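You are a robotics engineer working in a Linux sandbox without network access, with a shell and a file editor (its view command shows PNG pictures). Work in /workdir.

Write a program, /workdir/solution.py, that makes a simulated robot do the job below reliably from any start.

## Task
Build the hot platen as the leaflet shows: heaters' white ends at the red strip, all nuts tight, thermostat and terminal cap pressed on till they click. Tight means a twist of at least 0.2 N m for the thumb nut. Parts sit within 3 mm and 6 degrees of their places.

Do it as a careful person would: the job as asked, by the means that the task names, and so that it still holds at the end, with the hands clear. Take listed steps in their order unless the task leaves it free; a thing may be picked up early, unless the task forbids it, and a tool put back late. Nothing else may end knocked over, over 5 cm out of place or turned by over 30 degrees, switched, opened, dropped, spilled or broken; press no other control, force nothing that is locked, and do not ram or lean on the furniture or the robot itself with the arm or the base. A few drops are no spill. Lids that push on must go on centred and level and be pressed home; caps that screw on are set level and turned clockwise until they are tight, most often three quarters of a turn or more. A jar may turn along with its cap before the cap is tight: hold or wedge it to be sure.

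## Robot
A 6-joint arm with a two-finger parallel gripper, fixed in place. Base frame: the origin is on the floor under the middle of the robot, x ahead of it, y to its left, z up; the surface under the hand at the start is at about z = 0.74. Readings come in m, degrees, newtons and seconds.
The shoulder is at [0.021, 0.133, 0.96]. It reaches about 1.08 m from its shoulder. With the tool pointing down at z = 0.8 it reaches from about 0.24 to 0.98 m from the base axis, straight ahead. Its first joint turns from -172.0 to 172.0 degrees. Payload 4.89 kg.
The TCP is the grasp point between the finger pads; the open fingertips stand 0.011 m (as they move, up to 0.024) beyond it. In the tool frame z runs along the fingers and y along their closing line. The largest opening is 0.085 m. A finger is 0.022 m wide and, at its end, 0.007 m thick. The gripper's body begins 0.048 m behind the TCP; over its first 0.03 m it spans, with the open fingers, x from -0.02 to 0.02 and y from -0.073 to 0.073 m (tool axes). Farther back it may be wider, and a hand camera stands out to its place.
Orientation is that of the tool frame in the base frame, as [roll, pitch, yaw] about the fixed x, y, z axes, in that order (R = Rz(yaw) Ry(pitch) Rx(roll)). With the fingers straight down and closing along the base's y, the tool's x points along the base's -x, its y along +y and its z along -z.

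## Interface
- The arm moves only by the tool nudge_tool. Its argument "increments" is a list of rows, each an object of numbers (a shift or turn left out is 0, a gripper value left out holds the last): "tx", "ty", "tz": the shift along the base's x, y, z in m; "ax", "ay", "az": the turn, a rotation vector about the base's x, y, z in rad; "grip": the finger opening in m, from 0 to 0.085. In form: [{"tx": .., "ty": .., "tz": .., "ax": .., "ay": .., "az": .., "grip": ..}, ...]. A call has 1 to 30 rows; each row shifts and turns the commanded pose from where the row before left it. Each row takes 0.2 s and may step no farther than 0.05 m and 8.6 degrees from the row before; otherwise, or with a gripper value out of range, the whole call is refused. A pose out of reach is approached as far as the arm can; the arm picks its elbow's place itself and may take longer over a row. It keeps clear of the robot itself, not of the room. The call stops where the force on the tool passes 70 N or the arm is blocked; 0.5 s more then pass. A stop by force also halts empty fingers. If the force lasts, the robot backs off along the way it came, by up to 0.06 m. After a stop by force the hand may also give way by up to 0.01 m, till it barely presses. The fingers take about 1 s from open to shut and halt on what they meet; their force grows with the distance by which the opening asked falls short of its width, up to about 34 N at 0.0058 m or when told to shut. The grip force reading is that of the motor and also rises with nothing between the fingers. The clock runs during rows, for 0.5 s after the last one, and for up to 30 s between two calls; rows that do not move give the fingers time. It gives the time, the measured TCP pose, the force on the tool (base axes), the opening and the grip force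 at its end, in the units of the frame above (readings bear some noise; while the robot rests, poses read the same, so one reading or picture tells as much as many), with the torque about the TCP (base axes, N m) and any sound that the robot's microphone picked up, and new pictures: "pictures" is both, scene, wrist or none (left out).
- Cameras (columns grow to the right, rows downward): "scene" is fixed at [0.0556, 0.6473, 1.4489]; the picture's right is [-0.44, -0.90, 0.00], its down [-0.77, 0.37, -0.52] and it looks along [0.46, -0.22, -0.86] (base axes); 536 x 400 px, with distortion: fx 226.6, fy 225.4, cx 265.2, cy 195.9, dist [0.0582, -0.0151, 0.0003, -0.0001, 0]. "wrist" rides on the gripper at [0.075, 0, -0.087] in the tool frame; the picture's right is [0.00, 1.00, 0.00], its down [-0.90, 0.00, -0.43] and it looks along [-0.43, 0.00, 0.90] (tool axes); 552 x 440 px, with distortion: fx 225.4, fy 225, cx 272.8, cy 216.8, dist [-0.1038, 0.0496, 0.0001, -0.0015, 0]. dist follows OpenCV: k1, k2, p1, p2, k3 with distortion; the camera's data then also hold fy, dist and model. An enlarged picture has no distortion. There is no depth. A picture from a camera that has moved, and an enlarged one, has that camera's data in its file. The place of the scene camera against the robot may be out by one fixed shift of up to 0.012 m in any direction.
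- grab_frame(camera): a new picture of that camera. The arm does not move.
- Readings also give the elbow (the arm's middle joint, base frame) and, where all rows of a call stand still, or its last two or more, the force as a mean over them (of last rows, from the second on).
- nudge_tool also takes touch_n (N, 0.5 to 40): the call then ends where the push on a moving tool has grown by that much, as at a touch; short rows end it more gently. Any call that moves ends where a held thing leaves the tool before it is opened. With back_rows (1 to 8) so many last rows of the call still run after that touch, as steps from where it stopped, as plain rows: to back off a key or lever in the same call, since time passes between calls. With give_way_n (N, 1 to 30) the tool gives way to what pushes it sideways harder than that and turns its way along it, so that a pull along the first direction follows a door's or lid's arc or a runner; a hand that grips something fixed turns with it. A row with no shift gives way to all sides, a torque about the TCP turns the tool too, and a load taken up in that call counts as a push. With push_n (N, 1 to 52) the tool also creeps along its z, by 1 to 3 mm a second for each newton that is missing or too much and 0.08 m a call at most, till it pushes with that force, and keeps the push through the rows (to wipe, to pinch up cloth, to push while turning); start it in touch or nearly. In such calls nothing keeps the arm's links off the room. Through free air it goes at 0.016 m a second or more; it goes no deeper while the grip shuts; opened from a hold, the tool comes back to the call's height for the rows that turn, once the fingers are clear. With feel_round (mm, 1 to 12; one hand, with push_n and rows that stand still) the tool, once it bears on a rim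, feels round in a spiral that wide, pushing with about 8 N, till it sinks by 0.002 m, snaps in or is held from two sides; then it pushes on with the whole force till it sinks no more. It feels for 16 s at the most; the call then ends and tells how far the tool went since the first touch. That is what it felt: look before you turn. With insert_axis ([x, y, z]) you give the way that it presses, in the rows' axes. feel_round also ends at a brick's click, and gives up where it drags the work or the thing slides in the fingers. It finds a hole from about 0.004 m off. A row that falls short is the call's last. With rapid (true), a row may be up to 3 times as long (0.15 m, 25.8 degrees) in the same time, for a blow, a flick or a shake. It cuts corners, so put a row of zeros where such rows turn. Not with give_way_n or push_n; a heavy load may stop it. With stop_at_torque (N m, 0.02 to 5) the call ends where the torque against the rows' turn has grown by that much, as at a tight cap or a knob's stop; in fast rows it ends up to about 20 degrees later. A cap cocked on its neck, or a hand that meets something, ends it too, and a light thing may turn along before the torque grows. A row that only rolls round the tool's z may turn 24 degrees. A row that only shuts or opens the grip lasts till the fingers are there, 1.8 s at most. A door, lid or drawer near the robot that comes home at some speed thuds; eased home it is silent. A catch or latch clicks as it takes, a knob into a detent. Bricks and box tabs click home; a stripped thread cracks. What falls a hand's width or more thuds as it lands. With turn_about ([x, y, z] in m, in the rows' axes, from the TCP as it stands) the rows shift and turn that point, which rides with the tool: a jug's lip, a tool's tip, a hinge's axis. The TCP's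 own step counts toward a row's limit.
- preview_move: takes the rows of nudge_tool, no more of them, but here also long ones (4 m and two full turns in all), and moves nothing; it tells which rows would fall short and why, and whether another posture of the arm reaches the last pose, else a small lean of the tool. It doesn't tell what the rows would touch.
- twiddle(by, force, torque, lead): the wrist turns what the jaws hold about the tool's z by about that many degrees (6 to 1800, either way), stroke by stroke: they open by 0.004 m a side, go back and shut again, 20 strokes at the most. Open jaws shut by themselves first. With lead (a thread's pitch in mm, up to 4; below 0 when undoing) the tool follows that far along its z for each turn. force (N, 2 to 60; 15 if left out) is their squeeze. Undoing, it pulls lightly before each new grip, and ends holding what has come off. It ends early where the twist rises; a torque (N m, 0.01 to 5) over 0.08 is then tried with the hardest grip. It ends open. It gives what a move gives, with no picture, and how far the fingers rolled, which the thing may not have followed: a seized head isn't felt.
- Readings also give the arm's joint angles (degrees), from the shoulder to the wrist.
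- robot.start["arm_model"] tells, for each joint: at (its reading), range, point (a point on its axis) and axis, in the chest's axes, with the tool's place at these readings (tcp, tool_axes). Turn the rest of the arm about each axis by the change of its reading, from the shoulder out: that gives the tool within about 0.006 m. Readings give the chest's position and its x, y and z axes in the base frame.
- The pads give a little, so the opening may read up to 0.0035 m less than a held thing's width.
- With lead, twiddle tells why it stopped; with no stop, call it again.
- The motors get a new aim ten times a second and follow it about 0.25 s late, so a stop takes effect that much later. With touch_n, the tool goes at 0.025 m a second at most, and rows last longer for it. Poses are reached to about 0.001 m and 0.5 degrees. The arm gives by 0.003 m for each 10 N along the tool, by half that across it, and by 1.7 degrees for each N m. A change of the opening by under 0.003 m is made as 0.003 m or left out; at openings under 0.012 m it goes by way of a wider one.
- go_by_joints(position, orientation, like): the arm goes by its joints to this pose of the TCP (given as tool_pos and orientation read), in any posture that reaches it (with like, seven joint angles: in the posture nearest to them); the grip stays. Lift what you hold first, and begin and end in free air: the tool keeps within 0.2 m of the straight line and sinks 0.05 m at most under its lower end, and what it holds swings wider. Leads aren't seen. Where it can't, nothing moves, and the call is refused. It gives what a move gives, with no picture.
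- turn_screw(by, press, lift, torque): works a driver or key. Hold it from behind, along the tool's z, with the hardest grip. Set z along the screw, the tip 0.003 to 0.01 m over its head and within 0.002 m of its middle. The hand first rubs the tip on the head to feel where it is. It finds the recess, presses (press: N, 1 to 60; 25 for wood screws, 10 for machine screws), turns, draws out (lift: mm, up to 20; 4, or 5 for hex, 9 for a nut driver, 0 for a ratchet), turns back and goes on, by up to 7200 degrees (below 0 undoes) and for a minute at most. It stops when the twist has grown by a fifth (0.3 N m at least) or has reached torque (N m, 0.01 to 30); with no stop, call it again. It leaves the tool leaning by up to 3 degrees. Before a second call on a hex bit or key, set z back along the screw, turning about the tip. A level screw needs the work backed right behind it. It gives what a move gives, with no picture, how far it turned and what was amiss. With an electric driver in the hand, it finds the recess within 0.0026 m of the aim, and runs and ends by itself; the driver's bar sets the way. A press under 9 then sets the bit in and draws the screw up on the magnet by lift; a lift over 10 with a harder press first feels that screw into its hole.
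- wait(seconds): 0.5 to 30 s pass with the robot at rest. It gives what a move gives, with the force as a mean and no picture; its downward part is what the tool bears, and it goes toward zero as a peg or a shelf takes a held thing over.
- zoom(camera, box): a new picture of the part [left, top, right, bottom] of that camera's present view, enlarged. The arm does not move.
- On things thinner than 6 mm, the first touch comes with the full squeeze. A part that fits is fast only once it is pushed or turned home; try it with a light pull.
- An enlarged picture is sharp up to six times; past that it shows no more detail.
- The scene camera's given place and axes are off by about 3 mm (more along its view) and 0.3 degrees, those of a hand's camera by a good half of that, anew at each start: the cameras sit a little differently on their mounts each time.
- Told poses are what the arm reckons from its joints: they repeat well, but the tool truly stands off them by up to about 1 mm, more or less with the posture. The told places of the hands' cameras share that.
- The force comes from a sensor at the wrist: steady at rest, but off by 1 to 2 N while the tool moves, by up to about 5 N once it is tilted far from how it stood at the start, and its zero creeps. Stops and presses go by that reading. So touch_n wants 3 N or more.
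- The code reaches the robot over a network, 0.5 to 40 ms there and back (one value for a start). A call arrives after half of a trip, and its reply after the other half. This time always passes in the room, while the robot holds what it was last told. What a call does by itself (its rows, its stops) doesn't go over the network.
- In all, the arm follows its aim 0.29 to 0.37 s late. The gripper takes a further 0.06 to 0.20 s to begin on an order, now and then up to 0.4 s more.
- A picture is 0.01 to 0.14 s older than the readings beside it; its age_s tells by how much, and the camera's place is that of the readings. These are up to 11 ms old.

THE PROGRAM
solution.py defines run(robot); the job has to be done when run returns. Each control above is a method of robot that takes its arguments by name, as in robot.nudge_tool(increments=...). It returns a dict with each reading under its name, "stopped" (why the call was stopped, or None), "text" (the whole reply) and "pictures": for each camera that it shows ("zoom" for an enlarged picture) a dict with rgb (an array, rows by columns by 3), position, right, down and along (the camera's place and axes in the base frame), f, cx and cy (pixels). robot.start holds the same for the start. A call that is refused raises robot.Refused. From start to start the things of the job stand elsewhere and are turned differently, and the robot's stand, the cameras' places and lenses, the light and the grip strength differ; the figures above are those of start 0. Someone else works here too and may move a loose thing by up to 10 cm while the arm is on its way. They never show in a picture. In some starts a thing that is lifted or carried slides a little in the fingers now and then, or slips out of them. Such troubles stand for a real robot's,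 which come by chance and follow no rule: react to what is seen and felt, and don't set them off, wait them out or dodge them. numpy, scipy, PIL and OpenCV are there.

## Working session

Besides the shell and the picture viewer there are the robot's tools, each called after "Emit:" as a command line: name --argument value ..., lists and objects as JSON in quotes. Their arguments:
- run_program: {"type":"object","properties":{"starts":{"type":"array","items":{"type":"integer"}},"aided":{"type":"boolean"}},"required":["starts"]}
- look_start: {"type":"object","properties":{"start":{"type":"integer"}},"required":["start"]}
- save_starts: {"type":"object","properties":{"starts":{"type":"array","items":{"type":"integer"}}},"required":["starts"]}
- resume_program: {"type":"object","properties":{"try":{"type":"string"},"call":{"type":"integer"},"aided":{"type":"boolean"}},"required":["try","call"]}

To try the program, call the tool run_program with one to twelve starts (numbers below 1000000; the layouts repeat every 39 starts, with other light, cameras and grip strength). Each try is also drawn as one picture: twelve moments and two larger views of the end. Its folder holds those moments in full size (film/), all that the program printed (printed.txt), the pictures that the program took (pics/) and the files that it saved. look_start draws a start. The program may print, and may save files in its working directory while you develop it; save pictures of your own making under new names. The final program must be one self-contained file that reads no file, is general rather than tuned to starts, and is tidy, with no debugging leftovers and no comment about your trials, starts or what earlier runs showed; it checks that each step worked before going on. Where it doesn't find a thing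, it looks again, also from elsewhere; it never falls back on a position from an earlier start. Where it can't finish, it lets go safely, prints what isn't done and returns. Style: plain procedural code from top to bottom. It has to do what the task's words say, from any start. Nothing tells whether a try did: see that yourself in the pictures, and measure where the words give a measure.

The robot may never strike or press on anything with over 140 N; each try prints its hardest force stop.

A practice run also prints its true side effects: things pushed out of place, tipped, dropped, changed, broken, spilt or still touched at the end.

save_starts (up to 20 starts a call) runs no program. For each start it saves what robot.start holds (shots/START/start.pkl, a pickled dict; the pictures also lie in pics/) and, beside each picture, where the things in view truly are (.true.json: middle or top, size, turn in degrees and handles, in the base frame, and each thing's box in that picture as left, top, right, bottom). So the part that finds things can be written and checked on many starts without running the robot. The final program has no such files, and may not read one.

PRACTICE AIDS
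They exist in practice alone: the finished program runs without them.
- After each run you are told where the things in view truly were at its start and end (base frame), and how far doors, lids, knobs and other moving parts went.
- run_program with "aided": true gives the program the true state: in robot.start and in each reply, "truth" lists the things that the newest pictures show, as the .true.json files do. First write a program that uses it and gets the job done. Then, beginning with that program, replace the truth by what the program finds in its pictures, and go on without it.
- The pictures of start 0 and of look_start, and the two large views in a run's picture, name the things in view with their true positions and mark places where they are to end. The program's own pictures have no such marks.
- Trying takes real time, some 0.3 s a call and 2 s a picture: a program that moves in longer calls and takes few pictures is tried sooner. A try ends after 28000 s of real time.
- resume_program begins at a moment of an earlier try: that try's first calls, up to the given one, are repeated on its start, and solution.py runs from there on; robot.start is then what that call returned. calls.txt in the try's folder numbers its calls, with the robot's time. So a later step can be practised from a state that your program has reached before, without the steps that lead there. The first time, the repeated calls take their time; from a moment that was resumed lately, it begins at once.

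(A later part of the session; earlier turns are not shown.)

```bash
cd /workdir && python sm.py 057 200; grep -c "LOW SWEEP" runs/057*/log.txt; cat inside.py
```

```text
== 057_start137 1728 c676 p185 END 20 | The platen is built.
   513s p87 block NO: refitNO 0.00@p88 TAKEFAIL@p88
== 057_start138 1731 c689 p190 END 20 | The platen is built.
   125s p33 heater NO: cinf set_down
== 057_start139 1657 c669 p195 END 20 | The platen is built.
    64s p20 heater NO: touch7@c46 TAKEFAIL@p22
   259s p56 thermostat NO: refitNO 0.00@p57 TAKEFAIL@p57
== 057_start140 1775 c731 p202 END 20 | The platen is built.
   104s p27 heater ok: cr7
   152s p34 heater NO: cinf set_down
   751s p135 cover NO: THUD@c477 LEFT THE@c477
   785s p142 cover NO: set_down
   831s p149 cover ok: c16.5
   889s p156 nut ok: slid[0,0,-4,0,0,0] s0.96@p158
  1312s p176 nut ok: refit 0.43@p177
== 057_start141 1732 c668 p185 END 20 | The platen is built.
   396s p73 bar NO: refitNO 0.00@p74 TAKEFAIL@p74
== 057_start142 1698 c647 p175 END 20 | The platen is built.
   165s p36 heater ok: <tilt8 z15>
== 057_start143 1638 c664 p189 END 20 | The platen is built.
   250s p50 thermostat NO: refitNO 0.00@p51 TAKEFAIL@p51
== 057_start144 1733 c665 p186 END 20 | The platen is built.
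   250s p48 thermostat NO: LEFT THE@c156
   278s p52 thermostat ok: slid[0,0,-3,0,0,0] s0.51@p54
== 057_start145 1962 c795 p213 END 20 | The platen is built.
   496s p87 block NO: refitNO 0.00@p88 TAKEFAIL@p88
   515s p92 block NO: LEFT THE@c312 set_down
   551s p96 block ok: slid[1,0,-4,0,-3,0] s0.98@p98
   765s p138 cover ok: feel feel feel LOWERFAIL@p140
  1109s p155 nut NO: LEFT THE@c565
  1137s p159 nut NO: <tilt179 z15> c49.8 set_down
  1181s p165 nut NO: <tilt90 z12> set_down
  1452s p182 nut NO: LEFT THE@c673
== 057_start146 1675 c657 p177 END 20 | The platen is built.
== 057_start147 1757 c700 p200 END 20 | The platen is built.
   125s p31 heater NO: LEFT THE@c85
   158s p36 heater ok: <tilt11 z19> c14.4 cr8
   508s p98 block ok: slid[1,0,-3,0,-4,0] s0.95@p100
   599s p113 spacer NO: refitNO 0.02@p114 TAKEFAIL@p114
   620s p118 spacer NO: THUD@c383 LEFT THE@c383
== 057_start148 1820 c714 p196 END 20 | The platen is built.
   157s p36 heater NO: cinf set_down
   559s p98 block NO: refitNO 0.02@p99 TAKEFAIL@p99
runs/057_start137/log.txt:0
runs/057_start138/log.txt:0
runs/057_start139/log.txt:0
runs/057_start140/log.txt:0
runs/057_start141/log.txt:0
runs/057_start142/log.txt:0
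runs/057_start143/log.txt:0
runs/057_start144/log.txt:0
runs/057_start145/log.txt:0
runs/057_start146/log.txt:0
runs/057_start147/log.txt:0
runs/057_start148/log.txt:0
"""inside.py PREFIX start:x,y ... : rectified views of the platen: last with bare heaters, first bar, last before the cover"""
import sys,glob,json,cv2,numpy as np
N=230; rows=[]
for a in sys.argv[2:]:
    s,xy=a.split(':'); b=np.array([*map(float,xy.split(',')),.74]); c=np.sqrt(.5); R=np.array([[c,c,0],[-c,c,0],[0,0,1]])
    fs=sorted(glob.glob('/workdir/runs/%s_start%s/pics/*zoom*.png'%(sys.argv[1],s)),key=lambda f:int(f.split('/')[-1].split('_')[0]))
    info=[]
    for n,f in enumerate(fs,1):
        d=json.load(open(f[:-3]+'json')); im=cv2.imread(f)
        def at(P):
            L=(np.array(P,float)*1e-3@R.T+b-d['position'])@np.array([d['right'],d['down'],d['along']]).T
            return cv2.remap(im,np.float32(L[...,:2]/np.maximum(L[...,2:],.01)*d['f']+[d['cx'],d['cy']]),None,cv2.INTER_LINEAR)
        def grid(xs,ys,z): return np.stack(np.meshgrid(xs,ys,[z]),-1)[:,:,0]
        top=at(grid(np.linspace(-100,100,N),np.linspace(100,-100,N),30))
        lit=lambda v:(v.max(-1)>90).mean()
        def share(v,fn): v=v.astype(float)+5; return fn(v[...,2],v[...,1],v[...,0]).mean()
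        ends=at(grid(np.linspace(-55,55,40),np.linspace(40,72,10),26))
        slab=at(grid(np.linspace(-60,60,40),[-54,-50,50,54],45)); mid=at(grid(np.linspace(-10,10,10),np.linspace(-30,30,20),40))
        info.append(dict(n=n,top=top,ends=lit(ends),mid=lit(mid),all=lit(top),cop=share(slab,lambda r,g,b:(r>1.25*g)&(g>1.15*b)),blk=share(slab,lambda r,g,b:(g>1.2*b)&(g>.97*r)),
            teal=share(at(grid(np.linspace(-10,10,10),np.linspace(-10,10,10),96)),lambda r,g,b:(g>1.25*r)&(b>1.2*r)&(b>.85*g)),red=share(mid,lambda r,g,b:r>1.8*g),f=d['f']/np.linalg.norm(b-d['position'])))
    blk=next(i['n'] for i in info if i['blk']>.6); cover=next(i['n'] for i in info if i['teal']>.8 and i['n']>blk+20)
    th=next(i['n'] for i in info if i['red']>.08 and i['n']>44)
    bar=next(i['n'] for i in info if i['cop']>.25 and i['n']>th+3)
    A=max((i for i in info if th-6<=i['n']<bar),key=lambda i:i['ends']+.3*i['all']+.002*i['n'])
    B=max((i for i in info if bar<i['n']<blk and i['blk']<.1),key=lambda i:i['cop']+.5*i['all'])
    C=[i for i in info if blk<i['n']<cover and i['mid']>.5 and i['red']>.05][-1]
    out=[]
    for i in (A,B,C):
        t=i['top'].copy(); cv2.putText(t,'%s:%d'%(s,i['n']),(3,14),0,.5,(0,255,255),2); out.append(t)
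    rows.append(np.hstack(out))
while len(rows)%2: rows.append(rows[0]*0)
cv2.imwrite('/workdir/pics/m1.png',np.vstack([np.hstack(rows[i:i+2]) for i in range(0,len(rows),2)]))
```

```bash
cd /workdir && rm -rf src_v7 && cp -r src src_v7 && ./build.sh && awk 'length>120' solution.py | wc -l; grep -n -i -E "truth|open\(|pickle|debug|trial|start [0-9]|sleep|print\(" solution.py; python -m pyflakes solution.py 2>&1 | head; python - <<'E'
import ast,re
s=open('/workdir/solution.py').read(); t=ast.parse(s)
names=[n.name for n in t.body if isinstance(n,ast.FunctionDef)]
for n in t.body:
    if isinstance(n,ast.Assign):
        for x in ast.walk(n.targets[0]):
            if isinstance(x,ast.Name): names.append(x.id)
print([n for n in names if len(re.findall(r'\b%s\b'%n,s))<2], len(names)-len(set(names)))
E
cat src/c_fit.py src/e_find.py
```

```text
1827 solution.py
0
1821:        print(f"Can't go on: {trouble}")
1827:    print("Not done: " + ", ".join(missing) if missing else "The platen is built.")
python3.13: No module named pyflakes
['run'] 0
# ---------------------------------------------------------------- pictures and model fits

NARROW, WIDE = (1.5, 1, 0.7), (4, 2.5, 1.5, 0.7)


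def best_of(fits):
    return max(fits, key=lambda fitted: fitted[1])


def told_pose(picture):
    axes = np.stack([picture["right"], picture["down"], picture["along"]], 1)
    return pose(picture["position"], Rotation.from_matrix(axes).as_matrix())


def make_view(picture):
    return {"told": told_pose(picture), "f": picture["f"], "centre": np.array([picture["cx"], picture["cy"]]),
            "image": picture["rgb"].astype(np.float32), "roof": np.zeros(picture["rgb"].shape[:2], np.float32)}


def make_wrist_view(picture, opening):
    """A view that also holds the tool's pose and knows where the hand is in the way."""
    view = make_view(picture)
    view["tool"] = view["told"] @ inverse(STATE["mount"])
    for piece in hand_pieces(opening):
        cv2.fillConvexPoly(view["roof"], cv2.convexHull(np.int32(project(view, carry(view["tool"], piece)))), np.inf)
    return view


def camera_pose(view):
    return view["told"] @ twist(STATE["mount_error"])


def project(view, points, camera=None):
    local = carry(inverse(camera_pose(view) if camera is None else camera), points)
    return view["centre"] + view["f"] * local[..., :2] / np.maximum(local[..., 2:], 0.005)


def on_level(view, pixels, height):
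    """Where the rays through these pixels meet the level plane at that height."""
    camera = camera_pose(view)
    flat = (np.asarray(pixels, float) - view["centre"]) / view["f"]
    rays = np.concatenate([flat, np.ones(flat.shape[:-1] + (1,))], -1) @ camera[:3, :3].T
    return camera[:3, 3] + rays * (height - camera[2, 3]) / np.minimum(rays[..., 2:], -0.05)


def pixels_per_metre(view, point):
    return view["f"] / max(carry(inverse(camera_pose(view)), point)[2], 0.02)


def sample(image, pixels):
    grid = np.asarray(pixels, np.float32).reshape(len(pixels), -1, 2)
    values = cv2.remap(image, grid, None, cv2.INTER_LINEAR, borderMode=cv2.BORDER_REPLICATE)
    return values.reshape(np.shape(pixels)[:-1] + image.shape[2:])


def in_sight(view, pixels, heights=TABLE):
    """Which pixels lie in the picture and show what is at these heights, with nothing known in front of it."""
    height, width = view["roof"].shape
    u, v = np.round(pixels[..., 0]).astype(int), np.round(pixels[..., 1]).astype(int)
    inside = (u >= 1) & (u < width - 1) & (v >= 1) & (v < height - 1)
    return inside & (view["roof"][np.clip(v, 0, height - 1), np.clip(u, 0, width - 1)] < heights)


def hide_behind(view, solids):
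    """The view with all that lies lower than these convex solids hidden where they show."""
    roof = view["roof"].copy()
    for solid in sorted(solids, key=lambda points: points[:, 2].max()):
        hull = cv2.convexHull(np.int32(project(view, solid) + 0.5))
        cv2.fillConvexPoly(roof, hull, solid[:, 2].max() - MM)
        cv2.polylines(roof, [hull], True, solid[:, 2].max() - MM, 3)
    return dict(view, roof=np.maximum(roof, view["roof"]))


def outline(view, place, points):
    """Evenly spread model points on the outline of a convex shape, with the outward normals in the picture."""
    flat = project(view, carry(place, points))
    order = cv2.convexHull(flat.astype(np.float32), returnPoints=False)[:, 0]
    order = np.append(order, order[0])
    steps = np.diff(flat[order], axis=0)
    lengths = np.maximum(np.linalg.norm(steps, axis=1), 1e-6)
    walked = np.append(0, np.cumsum(lengths))
    count = int(np.clip(walked[-1] / 3, 24, 120))
    at = (np.arange(count) + 0.5) * walked[-1] / count
    side = np.searchsorted(walked, at) - 1
    share = ((at - walked[side]) / lengths[side])[:, None]
    found = points[order[side]] * (1 - share) + points[order[side + 1]] * share
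    normals = steps[side][:, ::-1] * [1, -1] / lengths[side, None]
    return found, normals


def log_colours(image):
    """Logs of red/green, blue/green and green."""
    logs = np.log(image + 8)
    return np.stack([logs[..., 0] - logs[..., 1], logs[..., 2] - logs[..., 1], logs[..., 1]], -1)


def edge_strength(profiles, colour):
    """How much each step along these outward profiles looks like leaving a shape of that colour."""
    def slope(values):
        return ndimage.gaussian_filter1d(values, 1.2, axis=1, order=1, mode="nearest")

    if colour is None:
        return np.linalg.norm(slope(profiles), axis=2)
    if len(colour) == 3:
        return -slope(profiles) @ np.array(colour, float)
    unlike = np.linalg.norm(log_colours(profiles)[..., :2] - STATE["table_tint"] - colour, axis=2)
    return 60 * slope(np.minimum(unlike / np.linalg.norm(colour), 1.2)) + 0.2 * np.linalg.norm(slope(profiles), axis=2)


def find_edges(view, place, piece, reach):
    """Looks across a shape's outline, reach metres either way, for the edge that the shape should make."""
    points, normals = outline(view, place, piece["points"])
    pixels = project(view, carry(place, points))
    heights = carry(place, points)[:, 2]
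    seen = in_sight(view, pixels, heights) & (points @ piece["beyond"][0] > piece["beyond"][1] * MM)
    points, normals, pixels, heights = points[seen], normals[seen], pixels[seen], heights[seen]
    if not len(points):
        return None
    scale = pixels_per_metre(view, carry(place, points.mean(0)))
    half = max(reach * scale, 2.0)
    step = max(half / 8, 0.5)
    offsets = np.arange(-np.ceil(half / step) - 3, np.ceil(half / step) + 4) * step
    across = pixels[:, None] + offsets[None, :, None] * normals[:, None]
    along = normals[:, None, ::-1] * [1, -1]
    profile = sum(sample(view["image"], across + k * along) for k in (-1, 0, 1)) / 3
    strength = edge_strength(profile, piece["colour"]) * max(3.0, 3.0 / step)
    strength[~in_sight(view, across, heights[:, None])] = 0
    peak = (strength[:, 1:-1] >= strength[:, :-2]) & (strength[:, 1:-1] > strength[:, 2:])
    merit = np.where(peak, np.sqrt(np.maximum(strength[:, 1:-1], 0)), 0) * np.exp(-0.5 * (offsets[1:-1] / half) ** 2)
    best = np.argmax(merit, axis=1) + 1
    rows = np.arange(len(best))
    left, mid, right = strength[rows, best - 1], strength[rows, best], strength[rows, best + 1]
    fine = np.clip(0.5 * (left - right) / np.minimum(left - 2 * mid + right, -1e-6), -1, 1)
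    targets = pixels + (offsets[best] + fine * step)[:, None] * normals
    weights = np.where(merit[rows, best - 1] > 0, np.clip((mid - 3) / 10, 0, 1), 0)
    return {"view": view, "points": points, "normals": normals, "targets": targets, "weights": weights, "scale": scale,
            "blur": piece["blur"] * scale, "merit": merit[rows, best - 1]}


def edge_errors(edges, place, mount_error):
    """How far each found edge lies from the model's, in pixels."""
    cameras = {id(e["view"]): e["view"]["told"] @ twist(mount_error) for e in edges}
    return np.concatenate([
        np.sum((project(e["view"], carry(place, e["points"]), cameras[id(e["view"])]) - e["targets"]) * e["normals"], 1)
        for e in edges])


def fit(views, shapes, guess, freedom, reaches=(3, 1.5, 0.7, 0.5), with_mount=False):
    """Moves a model from a guessed pose onto the edges in the pictures.

    freedom gives the likely error of the guess in the model's axes (three shifts in mm, three turns in degrees),
    reaches the width of each round's search in mm. with_mount also fits the camera's place on the tool.
    Returns the pose and the share of the outlines that the pictures bear out.
    """
    spread = np.maximum(np.r_[np.array(freedom[:3]) * MM, np.radians(freedom[3:])], 1e-7)
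    state = np.zeros(6)
    if with_mount:
        spread = np.r_[spread, [3 * MM] * 3, np.radians([0.3] * 3)]
        state = np.r_[state, STATE["mount_error"]]
    shapes = [s for s in shapes if s["tilts"][0] <= tilt_of(guess) < s["tilts"][1]]
    score = 0.0
    for reach in reaches:
        place = guess @ twist(state)
        edges = [find_edges(view, place, piece, reach * MM) for view in views for piece in shapes]
        edges = [e for e in edges if e]
        if not edges:
            return guess, 0.0
        counts = [len(e["weights"]) for e in edges]
        weights = np.concatenate([e["weights"] for e in edges])
        scales = np.repeat([e["scale"] for e in edges], counts)
        blurs = np.repeat(np.diag([e["blur"] for e in edges]), counts, axis=0)
        slack = np.maximum(0.35 * reach * MM * scales, 0.6)

        def errors_at(x):
            return edge_errors(edges, guess @ twist(x), x[6:] if with_mount else STATE["mount_error"])

        errors = errors_at(state)
        slopes = np.stack([(errors_at(state + 1e-5 * axis) - errors) / 1e-5 for axis in np.eye(len(state))], 1)
        slopes = np.hstack([slopes, blurs])
        unknowns, priors = np.r_[state, np.zeros(len(edges))], np.r_[spread, np.ones(len(edges))] ** -2
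        for _ in range(4):
            trust = weights / (1 + (errors / slack) ** 2) ** 2 / (2 * slack) ** 2
            normal = slopes.T @ (slopes * trust[:, None]) + np.diag(priors)
            unknowns = unknowns - np.linalg.solve(normal, slopes.T @ (trust * errors) + unknowns * priors)
            state = unknowns[:len(spread)]
            errors = errors_at(state) + blurs @ unknowns[len(spread):]
        if with_mount:
            STATE["mount_error"] = state[6:].copy()
        score = np.sum(weights * (np.abs(errors) < np.maximum(0.4 * MM * scales, 0.9))) / max(len(weights), 30)
    return guess @ twist(state), score


# ---------------------------------------------------------------- spotting parts

CELL = 0.002


def bluest_colour(view):
    colours = log_colours(cv2.blur(view["image"], (5, 5)))[view["roof"] == 0]
    blue = colours[:, 1] - colours[:, 0]
    return np.median(colours[(blue > np.percentile(blue, 75)) & (colours[:, 2] > np.log(60))], axis=0)


def top_view(view, point, half=0.2, level=0.008):
    """The picture laid on a plane that high over the table round a point, in colours against the table's."""
    steps = np.arange(-half, half, CELL)
    spots = np.stack(np.meshgrid(point[0] + steps, point[1] + steps, [TABLE + level]), -1)[:, :, 0]
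    pixels = project(view, spots)
    smooth = cv2.GaussianBlur(view["image"], (0, 0), 0.4 * CELL * pixels_per_metre(view, point))
    colours = log_colours(sample(smooth, pixels))
    tint = colours[..., :2] - STATE["table_tint"]
    seen = in_sight(view, pixels)
    bare = seen & (np.linalg.norm(tint, axis=2) < 0.09)
    shade = colours[..., 2] - np.median(colours[..., 2][bare if bare.sum() > 200 else ...])
    return {"view": view, "middle": point, "spots": spots, "tint": tint, "shade": shade, "seen": seen,
            "bare": bare & (shade > -0.6)}


def likeness(tints, tint, tolerance):
    return np.clip(2.5 - 2 * np.linalg.norm(tints - tint, axis=-1) / tolerance, 0, 1)


def stencil(half_length, half_width, angle, gap, band):
    """An even weight over the cells that lie between gap and gap + band outside a patch (mm, degrees)."""
    size = int((half_length + half_width / 3 + gap + band) * MM / CELL) + 1
    x, y = np.meshgrid(*[np.arange(-size, size + 1) * CELL / MM] * 2)
    along, across = np.abs(np.tensordot(spin("z", -angle)[:2, :2], [x, y], 1))
    outside = np.maximum(along - half_length, across - half_width)
    if half_length == half_width:
        outside = np.hypot(x, y) - half_width
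    cells = ((outside > gap) & (outside <= gap + band)).astype(np.float32)
    return cells / cells.sum()


def colour_match(top, kind):
    """How well each cell of a top view has a part's colour, and how much of that is owed to the platen."""
    matching = likeness(top["tint"], *PATCHES[kind][:2]) * top["seen"]
    known = np.zeros_like(top["seen"])
    if kind == "cap":
        matching *= np.clip(-4 * top["shade"] - 1.6, 0, 1)
    if kind == "spacer":
        matching *= np.clip(4 * top["shade"] + 3.2, 0, 1)
    if kind == "heater":
        # On the plate, steel shows only by being darker.
        plate = covered_by(top, carry(STATE["base"], points_of("base"))) & (matching > 0)
        if plate.any():
            matching[plate] *= np.clip(6 * (np.percentile(top["shade"][plate], 80) - top["shade"][plate]) - 1, 0, 1)
    if kind == "thermostat":
        known = covered_by(top, carry(STATE["base"], STRIP), 1)
    for other, seat in STATE["placed"]:
        if other == kind and kind in LONG:
            known |= covered_by(top, carry(seat_pose(seat), points_of(kind)), 0)
    return np.float32(matching), np.float32(matching * known)


def bore_on_plate(top):
    """A pale part that stands on the plate shows only by its dark bore. Returns it as a list of patches."""
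    plate = covered_by(top, carry(STATE["base"], cuboid((-85, 85), (-75, 75), (30,))), 0)
    for x, y in STUDS:
        plate &= ~covered_by(top, carry(STATE["base"], barrel(3, 30, 78, 0, x, y)))
    depth = cv2.erode(top["shade"], np.uint8(stencil(5, 5, 0, 0, 1.2) > 0)) - top["shade"]
    depth *= plate * likeness(cv2.blur(top["tint"], (5, 5)), WHITE, 0.15)
    return [(0.4, top["spots"].reshape(-1, 3)[np.argmax(depth)], 0)] if depth.max() > 0.6 else []


def patches(top, kind):
    """Places in a top view whose colour and size are a part's, the best first: (strength, spot, heading)."""
    size = PATCHES[kind][3]
    matching, known = colour_match(top, kind)
    angles = [0] if size[0] == size[1] else np.arange(0, 180, 4)
    answers = []
    for angle in angles:
        inside, around = (cv2.filter2D(cells, -1, stencil(*size, angle, *band), borderType=cv2.BORDER_CONSTANT)
                          for cells, band in ((matching - 0.7 * known, (-20, 20)), (matching - known, (5, 7))))
        answers.append(inside - 1.5 * around)
    best, turns = np.max(answers, axis=0), np.argmax(answers, axis=0)
    found = []
    while best.max() > 0.3 and len(found) < 6:
        cell = np.unravel_index(np.argmax(best), best.shape)
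        spot, angle = top["spots"][cell], angles[turns[cell]]
        local = np.abs((top["spots"] - spot) @ spin("z", angle)) / MM
        near = (local[..., 0] < 1.3 * size[0] + 4) & (local[..., 1] < size[1] + 6)
        if len(angles) == 1:
            spot = np.average(top["spots"][near], axis=0, weights=(matching - 0.9 * known)[near])
        found.append((best[cell], spot, angle))
        best[near] = 0
    if kind == "thermostat":
        # Upside down it shows nothing but its steel foot, and looks like a spacer.
        found += [(strength / 3, spot, 0) for strength, spot, _ in patches(top, "spacer") if not over_platen(spot, 0)]
    return found + (bore_on_plate(top) if kind in ("thermostat", "spacer") else [])


def bare_share(top, spot, kind):
    """How much of a spot's surroundings is bare table; next to none round a drawing on the leaflet."""
    distance = np.linalg.norm(top["spots"] - spot, axis=2)
    inner, outer = (0.02, 0.04) if kind in ROUND else (0.04, 0.13)
    around = (distance > inner) & (distance < outer) & top["seen"]
    return np.sum(top["bare"] & around) / max(around.sum(), 1)


def cover_heading(view, knob):
    """The heading of the cover's x, told by its brass terminal and the yellow sign opposite."""
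    smooth = cv2.blur(view["image"], (3, 3))
    support = 0
    for tint, radii, depth in ((BRASS, (49, 55, 61), -6), (YELLOW, (-42, -50, -58), -16)):
        pixels = project(view, np.stack([ring(radius, depth) for radius in radii]) + knob)
        tints = log_colours(sample(smooth, pixels))[..., :2] - STATE["table_tint"]
        support += np.sum(likeness(tints, tint, 0.22) * in_sight(view, pixels), axis=0)
    return heading(ring(1, 0)[np.argmax(ndimage.gaussian_filter1d(support, 1, mode="wrap"))]) - 90


def covered_by(top, points, margin=2):
    """The cells of a top view in which the solid with these corner points shows."""
    cells = np.zeros(top["seen"].shape, np.uint8)
    corner = top["spots"][0, 0]
    shadow = on_level(top["view"], project(top["view"], points), corner[2])
    cv2.fillConvexPoly(cells, cv2.convexHull(np.int32((shadow - corner)[:, :2] / CELL + 0.5)), 1)
    return top["seen"] & (cv2.dilate(cells, None, iterations=margin) > 0)


def lowest(kind, place):
    return carry(place, points_of(kind))[:, 2].min() - TABLE


def white_end(views, place):
    """How much brighter a heater is at the end that should be white than anywhere along the rest of it."""
    lengths = np.arange(-60, 62, 3)
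    spots = np.stack([cuboid((x,), range(-4, 5, 2), (2,)) for x in lengths])
    steps = []
    for view in views:
        pixels = project(view, carry(place, spots))
        levels = log_colours(sample(view["image"], pixels))[..., 2].mean(1)
        white, steel = (levels[in_sight(view, pixels).all(1) & part] for part in (lengths > 50, lengths < 43))
        if len(white) > 1 and len(steel) > 8:
            steps.append(np.median(white) - np.percentile(steel, 90))
    return np.clip(np.mean(steps or [0.25]), -0.3, 0.45)


def fit_part(views, kind, guess, freedom, reaches):
    """Fits a part. A heater's score also counts how much sharper the edges across it are at its ends than between."""
    def sharpness(shapes, reach):
        edges = [find_edges(view, place, across, reach * MM) for view in views for across in shapes]
        return np.mean([np.log(e["merit"].mean() + 1) for e in edges if e] or [1])

    place, score = fit(views, SHAPES[kind], guess, freedom, reaches)
    if kind == "heater":
        score += 0.5 * sharpness(HEATER_ENDS, 1) - 0.35 * sharpness(HEATER_PLAIN, 5) - 0.58
    return place, score


def fit_ends(views, kind, place, guess, play=1):
    """Mends a fit of a heater that has caught its long sides but not its ends. Returns the pose and its score."""
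    first = fit_part(views, kind, place, np.zeros(6), (0.7,))
    if kind != "heater":
        return first
    other = best_of(fit_part(views, kind, guess @ pose([shift * MM, 0, 0]), (3, 1, play, 0, play, 1), WIDE)
                    for shift in (-15, -10, -5, 5, 10, 15))
    differs = abs((inverse(place) @ other[0])[0, 3]) > 3 * MM
    return other if differs and other[1] > first[1] + 0.08 else first


def fit_height(views, place):
    """Mends a fit of a heater that has caught a shadow or a neighbour in one view, and so is too low or too high."""
    return best_of(fit_part(views, "heater", shifted(place, height * MM * UP), (3, 1, 3, 0, 3, 1), WIDE)
                   for height in (0, -5, 5, 10))[0]


def open_end(views, place):
    """How much darker than its rim a cap is inside the end that should be open, or not so at the other end."""
    steps = []
    for view, (z, outward) in product(views, ((0, -1), (18, 1))):
        if outward * unit(carry(inverse(place), camera_pose(view)[:3, 3]))[2] > 0.3:
            rim, bore = (np.median(sample(view["image"], project(view, carry(place, ring(r, z))))) for r in (9, 5.5))
            steps.append(outward * (0.2 - np.log((rim + 4) / (bore + 4))))
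    return np.clip(np.mean(steps or [0]), -0.3, 0)


def marks_score(views, kind, place):
    """About zero if a part is that way round, and about -0.3 if the marks on its ends do not show."""
    if kind == "heater":
        return white_end(views, place) - 0.3
    if kind == "cap":
        return open_end(views, place)
    score = 0
    for tilts, spots, tint, tolerance, share in MARKS.get(kind, ()):
        if not tilts[0] <= tilt_of(place) < tilts[1]:
            continue
        shown = [(view, project(view, carry(place, spots))) for view in views]
        colours = np.vstack([sample(view["image"], pixels)[in_sight(view, pixels)] for view, pixels in shown])
        if not len(colours):
            return -0.1
        tints = log_colours(colours)[:, :2] - STATE["table_tint"]
        uneven = 1 - np.mean(likeness(tints, np.median(tints, axis=0), 0.25)) if tilts == STANDING else 0
        score += min(0.3 * (np.mean(likeness(tints, tint, tolerance)) / share - 1) - uneven, 0)
    return max(score, -0.3)


def resting_turns(kind, angle):
    """The ways in which a part can rest when its patch has that heading, the usual ones first."""
    turns = [spin("z", angle)]
    if kind in ("base", "heater"):
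        turns += [spin("z", angle + more) for more in (180, -2.5, 2.5, 177.5, 182.5)]
    if kind in LONG:
        turns += [turn @ spin("y", slope) for turn in turns[:2] for slope in (-8, 8, -18, 18)]
    if kind in SLABS:
        turns.append(spin("xz", [90, angle]))
    if kind == "cover":
        turns += [spin("zyz", [angle - way, slope, way]) for slope in (15, 30) for way in range(0, 360, 45)]
    if kind in ROUND:
        turns += [spin("yz", [90, lie]) for lie in range(0, 180 if kind == "spacer" else 360, 20)]
        turns += [spin("x", 180)] * (kind != "spacer")
    return turns


def identify(views, kind, middle, angle):
    """Tries the ways in which a part can rest with its patch at middle. Returns the best pose and its score."""
    def attempt(guess):
        tilt = tilt_of(guess)
        if kind in ROUND:
            freedom = (4, 4, 4, 15, 6, 0) if LYING[0] < tilt < LYING[1] else (4, 4, 4, 1, 1, 0)
        elif kind == "cover" and tilt > 2:
            freedom = (8, 8, 8, 8, 8, 6)
        else:
            freedom = (4, 4, 4, 6 if tilt > 2 and kind != "heater" else 1, 6 if tilt > 2 or kind == "heater" else 1, 4)
        reaches = {"cover": (12, 8, 5), "base": (9, 6), "block": (9, 6), "bar": (7, 5)}.get(kind, ())
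        place, score = fit(views, SHAPES[kind], guess, freedom, reaches + WIDE)
        sunk = -lowest(kind, place) / MM if len(views) > 1 else 0
        return place, 0.0 if sunk > 4 else score + marks_score(views, kind, place) - 0.05 * max(sunk - 1.5, 0)

    def merit(result):
        return result[1] - 0.1 * (tilt_of(result[0]) > STANDING[1]) - 0.05 * (tilt_of(result[0]) > 4)

    turns = resting_turns(kind, cover_heading(views[0], middle) if kind == "cover" else angle)
    # A heater's white end is no part of its patch on the bright plate.
    centres = [patch_middle(kind)] + [np.array([-0.009, 0, 0])] * (kind == "heater" and bool(over_platen(middle)))
    results, ray = [], camera_pose(views[0])[:3, 3] - middle
    for centre, turn in product(centres, turns):
        guess = pose(middle - turn @ centre, turn)
        results.append(attempt(shifted(guess, max(-lowest(kind, guess) - 2 * MM, 0) * ray / ray[2])))
        if len(results) == 1 + (kind in ("base", "heater")) and max(map(merit, results)) > 0.8:
            return max(results, key=merit)
    results += [attempt(place) for place, _ in sorted(results, key=merit)[-3:]]
    return max(results, key=merit)
```

```bash
cd /workdir && cat src/g_look.py src/h_plan.py
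```

```text
# ---------------------------------------------------------------- looking for the base and the parts

def table_bearings(picture):
    """The bearings between which the fixed camera sees the blue table within reach."""
    view = make_view(picture)
    colours = log_colours(cv2.GaussianBlur(view["image"], (0, 0), 1.5))
    spots = on_level(view, np.stack(np.meshgrid(*map(np.arange, colours.shape[1::-1])), -1), TABLE) - STATE["shoulder"]
    radius = np.hypot(spots[..., 0], spots[..., 1])
    blue = colours[..., 1] - colours[..., 0]
    table = ndimage.binary_opening((radius > 0.5) & (radius < 1.1) & (blue > np.median(blue) + 0.15))
    if not table.any():
        return bearing_of(STATE["tool"][:3, 3]) + np.array([-50, 50])
    labels = ndimage.label(table)[0]
    sizes = np.bincount(labels.ravel(), table.ravel())
    tint = np.median(colours[labels == np.argmax(sizes)], axis=0)[:2]
    table &= (sizes[labels] > 0.15 * sizes.max()) & (np.linalg.norm(colours[..., :2] - tint, axis=2) < 0.07)
    return np.percentile(heading(spots[table].T), [1, 99])


def stand_over(point, height=0.31, aside=0, across=None):
    """Puts the camera that high over a point, short of the leaflet, and aside (across that heading, if given)."""
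    bearing = bearing_of(point)
    yaw = bearing + (90 if last_joint(STATE["tool"]) < 0 else -90)
    to_platen = STATE["base"][:3, 3] - point if aside and not free_seats("cover") else UP
    if 0.08 < np.linalg.norm(to_platen) < 0.135 and towards(yaw) @ to_platen < -0.02:
        yaw += 180
    way = towards(yaw if across is None else across + 90)
    way *= -np.sign(way @ (towards(yaw) + towards(bearing)))
    eye = STATE["shoulder"] + min(radius_of(point), 0.78) * towards(bearing) + aside * way
    eye[2] = TABLE + height
    tip = np.clip(np.degrees(np.arctan2(radius_of(point) - radius_of(eye), height)) - 25, 0, 35)
    turn = spin("zyz", [-bearing, -tip, bearing]) @ tool_turn(yaw, -10)
    travel(pose(eye - turn @ STATE["mount"][:3, 3], turn), grip=None if len(STATE["load"]) else 0.085)


def overview(point):
    stand_over(point)
    return look(carry(pose(point, spin("z", bearing_of(point))), cuboid((-190, 190), (-160, 160), (0,))), 0)


def survey(radii, spare):
    """Takes pictures of the whole table, along arcs of these radii that end spare degrees beyond its ends."""
    low, high = STATE["bearings"] + [-spare, spare]
    bearings = np.linspace(low, high, int((high - low) / 14) + 2)
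    points, views = [], []
    for radius in radii:
        if abs(bearing_of(STATE["tool"][:3, 3]) - bearings[0]) > abs(high - low) / 2:
            bearings = bearings[::-1]
        for bearing in bearings:
            points.append(STATE["shoulder"] * [1, 1, 0] + radius * towards(bearing) + TABLE * UP)
            views.append(overview(points[-1]))
    STATE.setdefault("table_tint", np.median([bluest_colour(view)[:2] for view in views], axis=0))
    STATE["survey"] = [top_view(view, point, 0.26) for view, point in zip(views, points)]


def on_base(seat):
    return pose(np.array(seat[:3]) * MM, spin("z", seat[3]))


def seat_pose(seat):
    return STATE["base"] @ on_base(seat)


def free_seats(kind):
    return [seat for seat in SEATS[kind] if (kind, seat) not in STATE["placed"]]


def over_platen(points, margin=0.01):
    local = np.abs(carry(inverse(STATE["base"]), points)) - margin
    return (local[..., 0] < 0.085) & (local[..., 1] < 0.075)


def patch_point(top, spot, kind):
    """Follows the ray to a patch in a top view till it meets the platen or the table."""
    view = top["view"]
    pixel = project(view, spot)
    lift = max(patch_middle(kind)[2], 0.012)
    if kind != "base":
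        ground = ground_round(spot)
        for height in np.arange(0.1, 0, -0.002):
            point = on_level(view, pixel, TABLE + height + (lift if kind == "cover" else 0.008))
            if heights_at(ground, point[None])[0, 0] >= height:
                return point
    return on_level(view, pixel, TABLE + lift)


def built_in(kind, top, spot):
    """Whether a patch belongs to the base or to a part that is already in its seat."""
    if kind == "base":
        return False
    own = [carry(seat_pose(seat), patch_middle(other)) for other, seat in STATE["placed"] if other == kind]
    if kind == "nut":
        own.append(carry(STATE["base"], np.array((*TERMINAL, 77)) * MM))
    view = top["view"]
    return any(apart(on_level(view, project(view, spot), point[2]), point) < 0.01 for point in own)


def in_a_seat(kind, place):
    """Whether a measured pose is that of a part which has been placed already."""
    offsets = [inverse(seat_pose(seat)) @ place for other, seat in STATE["placed"] if other == kind]
    return any(np.all(np.abs(offset[:3, 3]) < [0.03 if kind in LONG else 0.005, 0.004, 0.005])
               and (kind in ROUND or abs(offset[1, 0]) < 0.05) for offset in offsets)


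def buried(kind, place):
    """Whether a pose would have a small part inside or under what has been built."""
    middle = carry(place, patch_middle(kind))
    return kind in ROUND and np.min(heights_at(ground_round(middle), middle + ring(7, 0))[:, 0]) > middle[2] - TABLE


def sightings(tops, kind):
    """The loose parts of a kind in these top views, the likeliest first: (middle, heading)."""
    marks = [(*patch, top) for top in tops for patch in patches(top, kind)]
    found = []
    for strength, spot, angle, top in sorted(marks, key=lambda mark: -mark[0])[:24]:
        middle = patch_point(top, spot, kind)
        if among(middle, STATE["rejected"] + [other for _, other, _ in found]) or built_in(kind, top, spot):
            continue
        if bare_share(top, spot, kind) > 0.2 or (kind != "base" and over_platen(middle, 0.08)):
            place, score = identify([top["view"]], kind, middle, angle)
            if score + 0.3 * strength > 0.56 and not buried(kind, place):
                found.append((score + 0.3 * strength, middle, angle))
    return [sighting[1:] for sighting in sorted(found, key=lambda sighting: -sighting[0])]


def crossing(rays):
    """The point nearest to some lines, each given by two points."""
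    across = [np.eye(3) - np.outer(unit(b - a), unit(b - a)) for a, b in rays]
    return np.linalg.solve(sum(across), sum(m @ a for m, (a, _) in zip(across, rays)))


def laid_flat(kind, place):
    """Takes the small errors out of the measured pose of a thing that rests on the table."""
    if kind == "heater" or abs(lowest(kind, place)) > 5 * MM:
        return place
    if tilt_of(place) < (8 if kind in ROUND else 3):
        return pose([*place[:2, 3], TABLE], spin("z", heading(place[:3, 0])))
    return shifted(place, -lowest(kind, place) * UP) if kind in ROUND else place


def turned_by_its_bore(place):
    """Looks along a lying cap to tell which of its ends is open. Returns its pose."""
    stand_over(place[:3, 3], 0.2, 0.13, heading(place[:3, 2]) + 90)
    view = look(carry(place, points_of("cap")), 0.01)
    ways = [fit([view], SHAPES["cap"], way, (2, 2, 2, 5, 5, 0))[0]
            for way in (place, place @ pose([0, 0, 0.018], spin("x", 180)))]
    return max(ways, key=lambda way: open_end([view], way))


def inspect(kind, point):
    """Looks for a part at and round a point, and measures it from two sides. Returns its pose and the top views."""
    def glance(centre):
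        top = top_view(overview(centre), centre)
        return top, sorted(sightings([top], kind), key=lambda sighting: apart(sighting[0], centre))

    wide, seen = glance(point)
    if seen and apart(seen[0][0], point) > 0.04:
        point = seen[0][0]
        nearer, again = glance(point)
        shows = again and apart(again[0][0], point) < 0.04
        wide, seen = (nearer, again) if shows else (top_view(wide["view"], point), seen)
    STATE["leads"] += [middle for middle, _ in seen[1:] if not among(middle, STATE["leads"])]
    for middle, angle in seen[:2]:
        stand_over(middle, 0.225, 0.08, angle if kind in LONG else None)
        ends = [middle + side * PATCHES[kind][3][0] * MM * towards(angle) for side in (-1, 1)]
        close = top_view(look(ends, {"base": 0.14, "cover": 0.11}.get(kind, 0.035)), point)
        eyes = [camera_pose(top["view"])[:3, 3] for top in (wide, close)]
        guesses = [crossing([(eyes[0], middle), (eyes[1], spot)]) for _, spot, _ in patches(close, kind)]
        guesses = sorted((g for g in guesses if np.linalg.norm(g - middle) < (0.03 if kind in ROUND else 0.06)),
                         key=lambda g: np.linalg.norm(g - middle))
        views = [wide["view"], close["view"]]
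        place, score = best_of(identify(views, kind, guess, angle) for guess in guesses[:1] + [middle])
        if kind == "heater":
            place = fit_height(views, fit_ends(views, kind, place, place, 3)[0])
        borne_out = fit(views[1:], SHAPES[kind], place, np.zeros(6), (0.7,))[1] > 0.35
        loose = not in_a_seat(kind, place) and not buried(kind, place)
        if score > 0.52 and borne_out and loose and marks_score(views, kind, place) > -0.2:
            if kind == "cap" and LYING[0] < tilt_of(place) < LYING[1]:
                place = turned_by_its_bore(place)
            return laid_flat(kind, place), [wide, close]
        STATE["rejected"].append(middle)
    return None


def list_leads(kind):
    """Starts afresh with the places where the last survey shows parts of a kind."""
    STATE["rejected"] = []
    STATE["leads"] = [middle for middle, _ in sightings(STATE["survey"], kind)]


def search(kind):
    """Finds a loose part: where it was last seen, else on the platen, else by looking over the table again."""
    for radii, spare in (((0.6, 0.92), -3), ((0.48, 0.75, 1.0), 10), (None, None)):
        if kind != "base":
            STATE["leads"].append(STATE["base"][:3, 3])
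        for _ in range(12):
            found = STATE["leads"] and inspect(kind, STATE["leads"].pop(0))
            if found:
                return found
        if radii:
            survey(radii, spare)
            list_leads(kind)
    return None


def calibrate():
    """Looks at the base from four sides, and fits its pose together with the camera's mount."""
    middle = carry(STATE["base"], [0, 0, 0.03])
    views = []
    for yaw, lean in ((90, 0), (0, -20), (0, 20), (-90, 0))[::1 if last_joint(STATE["tool"]) < 0 else -1]:
        turn = tool_turn(bearing_of(middle) + yaw, lean)
        sight = turn @ STATE["mount"][:3, :3] @ spin("x", 10)[:, 2]
        travel(pose(middle - 0.25 * sight - turn @ STATE["mount"][:3, 3], turn))
        views.append(look(carry(STATE["base"], points_of("base")), 0.008))
    reaches = (7, 5, 3, 2, 1, 0.7, 0.5)
    STATE["base"], score = fit(views, SHAPES["base"], STATE["base"], (5, 5, 1.5, 0, 0, 3), reaches, with_mount=True)
    return score > 0.45


def find_base():
    """Finds the base plate and measures it well. Tells whether it did."""
    for _ in range(3):
        STATE["mount_error"] = np.zeros(6)
        list_leads("base")
        found = search("base")
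        if not found:
            return False
        STATE["base"] = pose([*found[0][:2, 3], TABLE], spin("z", heading(found[0][:3, 0])))
        if calibrate():
            return True
    return False


def platen_shapes():
    """The outlines by which the platen shows as it is now."""
    marks = ("thermostat", "sensor") if free_seats("cover") else ("cover",)
    shapes = [dict(s, points=carry(on_base(seat), s["points"]))
              for kind, seat in STATE["placed"] if kind in marks for s in SHAPES[kind]]
    return shapes + (SHAPES["base"] if free_seats("sensor") else PLATE if free_seats("cover") else [])


def fit_platen(view, guess):
    """Fits the platen from a guess that may be a little or some way off. Returns its pose and the score."""
    solids = [carry(guess @ on_base(seat), points_of(kind))
              for kind, seat in STATE["placed"] if kind in ("bar", "block", "spacer", "nut")]
    view = hide_behind(view, solids + [carry(view["tool"], STATE["load"])] * (len(STATE["load"]) > 0))
    best = guess, 0.0
    for freedom, reaches in (((1, 1, 0, 0, 0, 0.5), (1.5, 1)), ((4, 4, 0, 0, 0, 2), (4, 2.5, 1.5)),
                             ((10, 10, 0, 0, 0, 6), (14, 10, 6, 4, 2, 1))):
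        if best[1] < 0.75:
            best = best_of([best, fit([view], platen_shapes(), guess, freedom, reaches + (0.7, 0.5))])
    return best


def track_base():
    """Measures the platen afresh from where the hand is, since it slides easily. Tells whether it was there."""
    view = look(carry(STATE["base"], np.vstack([s["points"] for s in platen_shapes()])), 0.004)
    place, score = fit_platen(view, STATE["base"])
    if score > 0.45:
        STATE["base"] = place
    return score > 0.45


def recover_base():
    """Finds the platen again wherever it has been moved, by the big part that lies on top or by its red strip."""
    big = [(kind, seat) for kind, seat in STATE["placed"] if kind in (*SLABS, "cover")]
    kind, last = ([("base", (0, 0, 0, 0))] + big)[-1]
    before = STATE["base"]
    stand_over(before[:3, 3])
    view = look(before[:3, 3], 0.25)
    level = last[2] * MM + patch_middle(kind)[2]
    guesses = [before]
    for _, spot, angle in patches(top_view(view, before[:3, 3], 0.26, level), kind):
        place = identify([view], kind, spot, angle)[0]
        for seat, turn in product(SEATS.get(kind, [last]), (0, 180)):
            guess = place @ pose(turn=spin("z", turn)) @ inverse(on_base(seat))
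            if angle_between(guess[:3, 0], before[:3, 0]) < 70:
                guesses.append(pose([*guess[:2, 3], before[2, 3]], spin("z", heading(guess[:3, 0]))))
    place, score = best_of(fit_platen(view, guess) for guess in guesses)
    if score > 0.45:
        STATE["base"] = place
    return score > 0.45


# ---------------------------------------------------------------- choosing where and how to grip and to let go

def clutter(tops, kind, place):
    """Heights for all but the part itself that these top views show: flat things, small things, and big ones."""
    wide = tops[0]
    taken = wide["seen"] & ~over_platen(wide["spots"])
    for top in tops:
        taken &= ~(top["bare"] | covered_by(top, carry(place, points_of(kind))))
    taken = ndimage.binary_opening(taken, np.ones((2, 2)))
    depth = ndimage.distance_transform_edt(taken | ~wide["seen"]) * CELL
    big = (depth > 0.07) & taken
    flat = np.max([likeness(wide["tint"], tint, 0.2) for tint in (WOOD, COPPER, PALE_GREEN)], axis=0) > 0.5
    heights = np.where(flat, 0.011, 0.02) * taken
    if big.any():
        heights = np.maximum(heights, 2 * depth * taken * (ndimage.distance_transform_edt(~big) * CELL < 0.08))
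    return heights


def ground_round(point, loose=None):
    """Height maps round a point, a cell to the mm: the platen, loose things, and both with a margin."""
    corner = point[:2] - 0.2
    firm = np.zeros((400, 400), np.float32)
    solids = [carry(STATE["base"], solid) for solid in BASE_SOLIDS]
    solids += [carry(seat_pose(seat), s["points"] * (1, 0.5 if kind == "heater" else 1, 1))
               for kind, seat in STATE["placed"] for s in SHAPES[kind]]
    for solid in sorted(solids, key=lambda points: points[:, 2].max()):
        cells = cv2.convexHull(np.int32((solid[:, :2] - corner) / MM + 0.5))
        cv2.fillConvexPoly(firm, cells, solid[:, 2].max() - TABLE)
    loose = np.zeros_like(firm) if loose is None else cv2.resize(np.float32(loose), (400, 400), interpolation=0)
    near = cv2.dilate(np.maximum(firm, loose), cv2.getStructuringElement(cv2.MORPH_ELLIPSE, (11, 11)))
    return {"corner": corner, "layers": np.pad(np.stack([firm, loose, near], -1), ((1, 1), (1, 1), (0, 0)))}


def heights_at(ground, points):
    cells = np.clip(np.int32((points[:, :2] - ground["corner"]) / MM + 1.5), 0, 401)
    return ground["layers"][cells[:, 1], cells[:, 0]]


def hand_points(opening):
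    """Points all over the hand, its camera and the wrist, in the tool frame."""
    pieces = hand_pieces(opening) + [cuboid((45, 98), (-30, 30), (-120, -80))]
    shares = np.arange(4)[:, None] / 6
    points = [(piece[:, None, None] * shares + piece[None, :, None] * (1 - shares)).reshape(-1, 3) for piece in pieces]
    # The lattice is so fine that no stud can pass through it.
    lattice = cuboid(np.arange(-18.75, 99, 7.5), np.arange(-75, 76, 7.5), np.arange(-115.5, -10, 7.5))
    points += [lattice[Delaunay(piece).find_simplex(lattice) >= 0] for piece in pieces]
    points += [ring(54 if z > -120 else 46, z) for z in range(-78, -250, -11)] + [ring(r, -78) for r in (27, 36, 45)]
    return np.unique(np.round(np.vstack(points), 4), axis=0)


def crowding(tool, hand, ground):
    """What it costs to have the hand there: endless if it meets the table or the platen."""
    points = carry(tool, hand)
    depths = heights_at(ground, points) - (points[:, 2:] - TABLE)
    if depths[:, 0].max() > MM:
        return np.inf
    return np.sum(np.clip(depths[:, 1:] / 0.004, 0, 1) * [1, 0.05])


def grasps(kind, place):
    """The tool poses that grip a part where it lies, each with a cost for leaning, being off its middle or shallow."""
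    if kind in LONG or LYING[0] < tilt_of(place) < LYING[1]:
        yaws = heading(place[:3, 0 if kind in LONG else 2]) + np.array([0, 180])
    else:
        yaws = range(0, 360, 15)
    pinches = [(roll, 5) for roll in ((0, -4, 4, -8, 8) if kind in LONG else (0,))]
    if kind == "heater" and over_platen(place[:3, 3]):
        # Between two seats it can be had only slantwise.
        pinches += product((22, -22), (3, 2))
    offsets = (8, 16, 24, 32, 42, 52, 58) if kind in LONG else (2, 4, 6)
    reach = finger_reach(width_of(kind))
    tips = cuboid((-11, 11), np.array([-1, 1]) * (GRIPS[kind][0] / 2 + 11), (5,))
    band = carry(place, cuboid((0,), (0,), GRIPS[kind][1] + np.arange(-4, 5)))
    floor = TABLE + 0.0017 + max(lowest(kind, place), 0) * (kind in ROUND)
    found = []
    for yaw, lean, (roll, depth) in product(yaws, (0, -5, 5, -10, 10, -20, 20, -30, 30, -45, 45, -55, -62), pinches):
        turn = tool_turn(yaw, lean) @ spin("x", roll)
        askew = 0.6 * abs(roll) + (5 - depth) ** 2 if kind in LONG else 30 * abs(turn[:, 1] @ place[:3, 2])
        for offset in (0, *offsets, *np.negative(offsets)):
            points = band + offset * MM * (place[:3, 0] if kind in LONG else towards(yaw))
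            spot = np.r_[points[4, :2], max(points[4, 2], floor - np.min(tips @ turn[2]))]
            tool = pose(spot - turn[:, 2] * (reach - depth * MM), turn)
            pinched = carry(inverse(tool), points if kind in LONG else band)
            missed = np.sum((np.abs(pinched[:, 0]) > 0.0105) | (pinched[:, 2] > reach))
            if missed < 6 or kind in LONG:
                found.append((0.08 * abs(lean) + askew + 6 * abs(offset) / offsets[-1] + 1.5 * missed, tool))
    return sorted(found, key=lambda grasp: grasp[0])


def as_gripped(kind, held):
    """A part's pose in the tool frame once the pads have centred it and turned it square to them."""
    position = held[:3, 3] * [1, 0, 1]
    if kind == "cover":
        return pose(position, held[:3, :3])
    axis = unit(held[:3, 0 if kind in LONG else 2] * [1, 0, 1])
    side = np.array([0, -np.sign(axis[0]) or 1, 0])
    if kind in LONG:
        return pose(position, np.stack([axis, side, np.cross(axis, side)], 1))
    return pose(position, np.stack([np.cross(side, axis), side, axis], 1))


def plan_release(kind, held, start, targets, ground, limit=np.inf):
    """The best of the tool poses that put a held part at one of the targets: (cost, target's number, pose)."""
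    count = 24 if kind in ROUND else 2 if kind in SLABS else 1
    turns = spin("z", np.arange(count)[:, None] * 360 / count)
    best = limit, None, None
    for number, target in enumerate(targets):
        leans = np.degrees(np.arccos(np.clip(-(turns @ held[2, :3]) @ target[2, :3], -1, 1)))
        costs = 0.5 * number + (0.12 if kind == "sensor" else 0.35) * tilt_of(target) + 0.1 * leans
        for choice in np.flatnonzero((leans < 65) & (costs < best[0])):
            tool = target @ pose(turn=turns[choice]) @ inverse(held)
            if costs[choice] < best[0] and within_reach(tool):
                cost = costs[choice] + abs(last_joint(tool)) / 150 + abs(last_joint(tool) - last_joint(start)) / 200
                cost += 15 * apart(carry(tool, STATE["mount"][:3, 3]), np.mean(targets, axis=0)[:3, 3])
                if cost < best[0]:
                    best = min(best, (cost + crowding(tool, STATE["hands"][kind], ground), number, tool),
                               key=lambda plan: plan[0])
    return best


def overlap(kind, tool, other):
    """How nearly the fingertips come down on the same spots in two grasps, from 0 to 1."""
    tips = [(0, side * (width_of(kind) / 2 + 0.006), 0.022) for side in (-1, 1)]
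    return max(0, 1 - min(apart(a, b) for a, b in product(carry(tool, tips), carry(other, tips))) / 0.028)


def plan_grasp(kind, place, ground, targets, target_ground):
    """The best way to bring a part to one of the targets: (cost, pose to grip at, target's number, pose to let go)."""
    best = np.inf, None, None, None
    for cost, tool in grasps(kind, place):
        if cost >= best[0]:
            break
        cost += sum(20 * overlap(kind, tool, other) for other in STATE["failed"])
        if cost < best[0] and within_reach(tool):
            cost += abs(last_joint(tool)) / 100 + crowding(tool, STATE["hands"][kind], ground)
            if cost < best[0]:
                held = as_gripped(kind, inverse(tool) @ place)
                more, number, goal = plan_release(kind, held, tool, targets, target_ground, best[0] - cost)
                if goal is not None:
                    best = cost + more, tool, number, goal
    return best


def aligned(kind, held, target, tool):
    """The tool pose that puts a held part at a target, with the part turned about as it is at the given one."""
    turn = heading((inverse(target) @ tool @ held)[:3, 0])
    return target @ pose(turn=spin("z", turn if kind in ROUND else 180 * round(turn / 180))) @ inverse(held)


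def resting_places(kind, place):
    """Looks for bare table near a part, well within reach. Returns poses just over it, and the ground there."""
    point = place[:3, 3]
    stand_over(point)
    view = look(point, 0.5)
    top = top_view(view, point, 0.36)
    angle = heading(place[:3, 0]) if kind == "cover" else bearing_of(point) + 90
    size = (90, 80) if kind == "cover" else (30, 30) if kind in ROUND else PATCHES[kind][3]
    free = top["bare"] | covered_by(top, carry(place, points_of(kind)), 4)
    taken = cv2.filter2D(np.float32(~free), -1, stencil(*size, angle, -99, 99 + 25), borderType=cv2.BORDER_REPLICATE)
    radius = np.linalg.norm((top["spots"] - STATE["shoulder"])[..., :2], axis=2)
    cost = 20 * taken + np.linalg.norm(top["spots"] - point, axis=2) + 20 * np.maximum(radius - 0.87, 0)
    cost += 2 * np.maximum(0.25 - np.linalg.norm(top["spots"] - STATE["base"][:3, 3], axis=2), 0)
    spot = top["spots"].reshape(-1, 3)[np.argmin(cost)]
    tilts = (90,) if kind == "sensor" else (0, 90, 180) if kind in ROUND else (0,)
    turns = [spin("yz", [tilt, angle + more]) for tilt in tilts for more in (0, 180)]
    places = [pose(spot - turn @ patch_middle(kind), turn) for turn in turns]
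    places = [shifted(rest, (2 * MM - lowest(kind, rest)) * UP) for rest in places]
    return places, ground_round(spot, clutter([top_view(view, spot)], kind, place))


def plan_way(kind, place, ground, targets):
    """Plans a grasp for the seats, or for resting places if the part is toppled or hard to seat as it lies."""
    plan = np.inf, None, None, None
    if kind == "sensor" or tilt_of(place) < STANDING[1]:
        plan = plan_grasp(kind, place, ground, targets, ground_round(STATE["base"][:3, 3]))
    if plan[0] < 14:
        return plan, []
    rests, rest_ground = resting_places(kind, place)
    detour = plan_grasp(kind, place, ground, rests, rest_ground)
    return (detour, rests) if detour[0] + 8 + 2 * STATE["setbacks"] < plan[0] else (plan, [])


def plan_shove(kind, place, ground, way, length, height):
    """The best stroke of the shut fingers that moves a part along a level way: (cost, first pose, last pose)."""
    middle = carry(place, patch_middle(kind))
    extent = (carry(place, points_of(kind)) - middle) @ way
    ahead = middle + np.outer(extent.max() + np.linspace(0, length, 8), way)
    ahead[:, 2] = TABLE + lowest(kind, place) + 2 * MM
    hand, best = hand_points(0), (np.inf, None, None)
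    for swing, lean, side in product((0, -8, 8, -16, 16, 90, -90, 180), (0, -20, -45, -55), (0, -4, 4, -8, 8)):
        turn = tool_turn(heading(way) + swing, lean)
        tips = cuboid((-11, 11), (-7, 7), (24,)) @ turn.T
        spot = middle + (extent.min() - 0.012 - np.max(tips @ way)) * way + side * MM * np.cross(UP, way)
        spot[2] = TABLE + height - tips[:, 2].min()
        stroke = [pose(spot + share * (length + 0.012) * way, turn) for share in np.linspace(0, 1, 5)]
        cost = 0.08 * abs(lean) + 0.4 * abs(side) + 3 * min(crowding(np.eye(4), ahead, ground), 10)
        if cost < best[0] and within_reach(stroke[0]) and within_reach(stroke[-1]):
            cost += abs(last_joint(stroke[0])) / 100 + sum(crowding(tool, hand, ground) for tool in stroke)
            best = min(best, (cost, stroke[0], stroke[-1]), key=lambda plan: plan[0])
    return best
```

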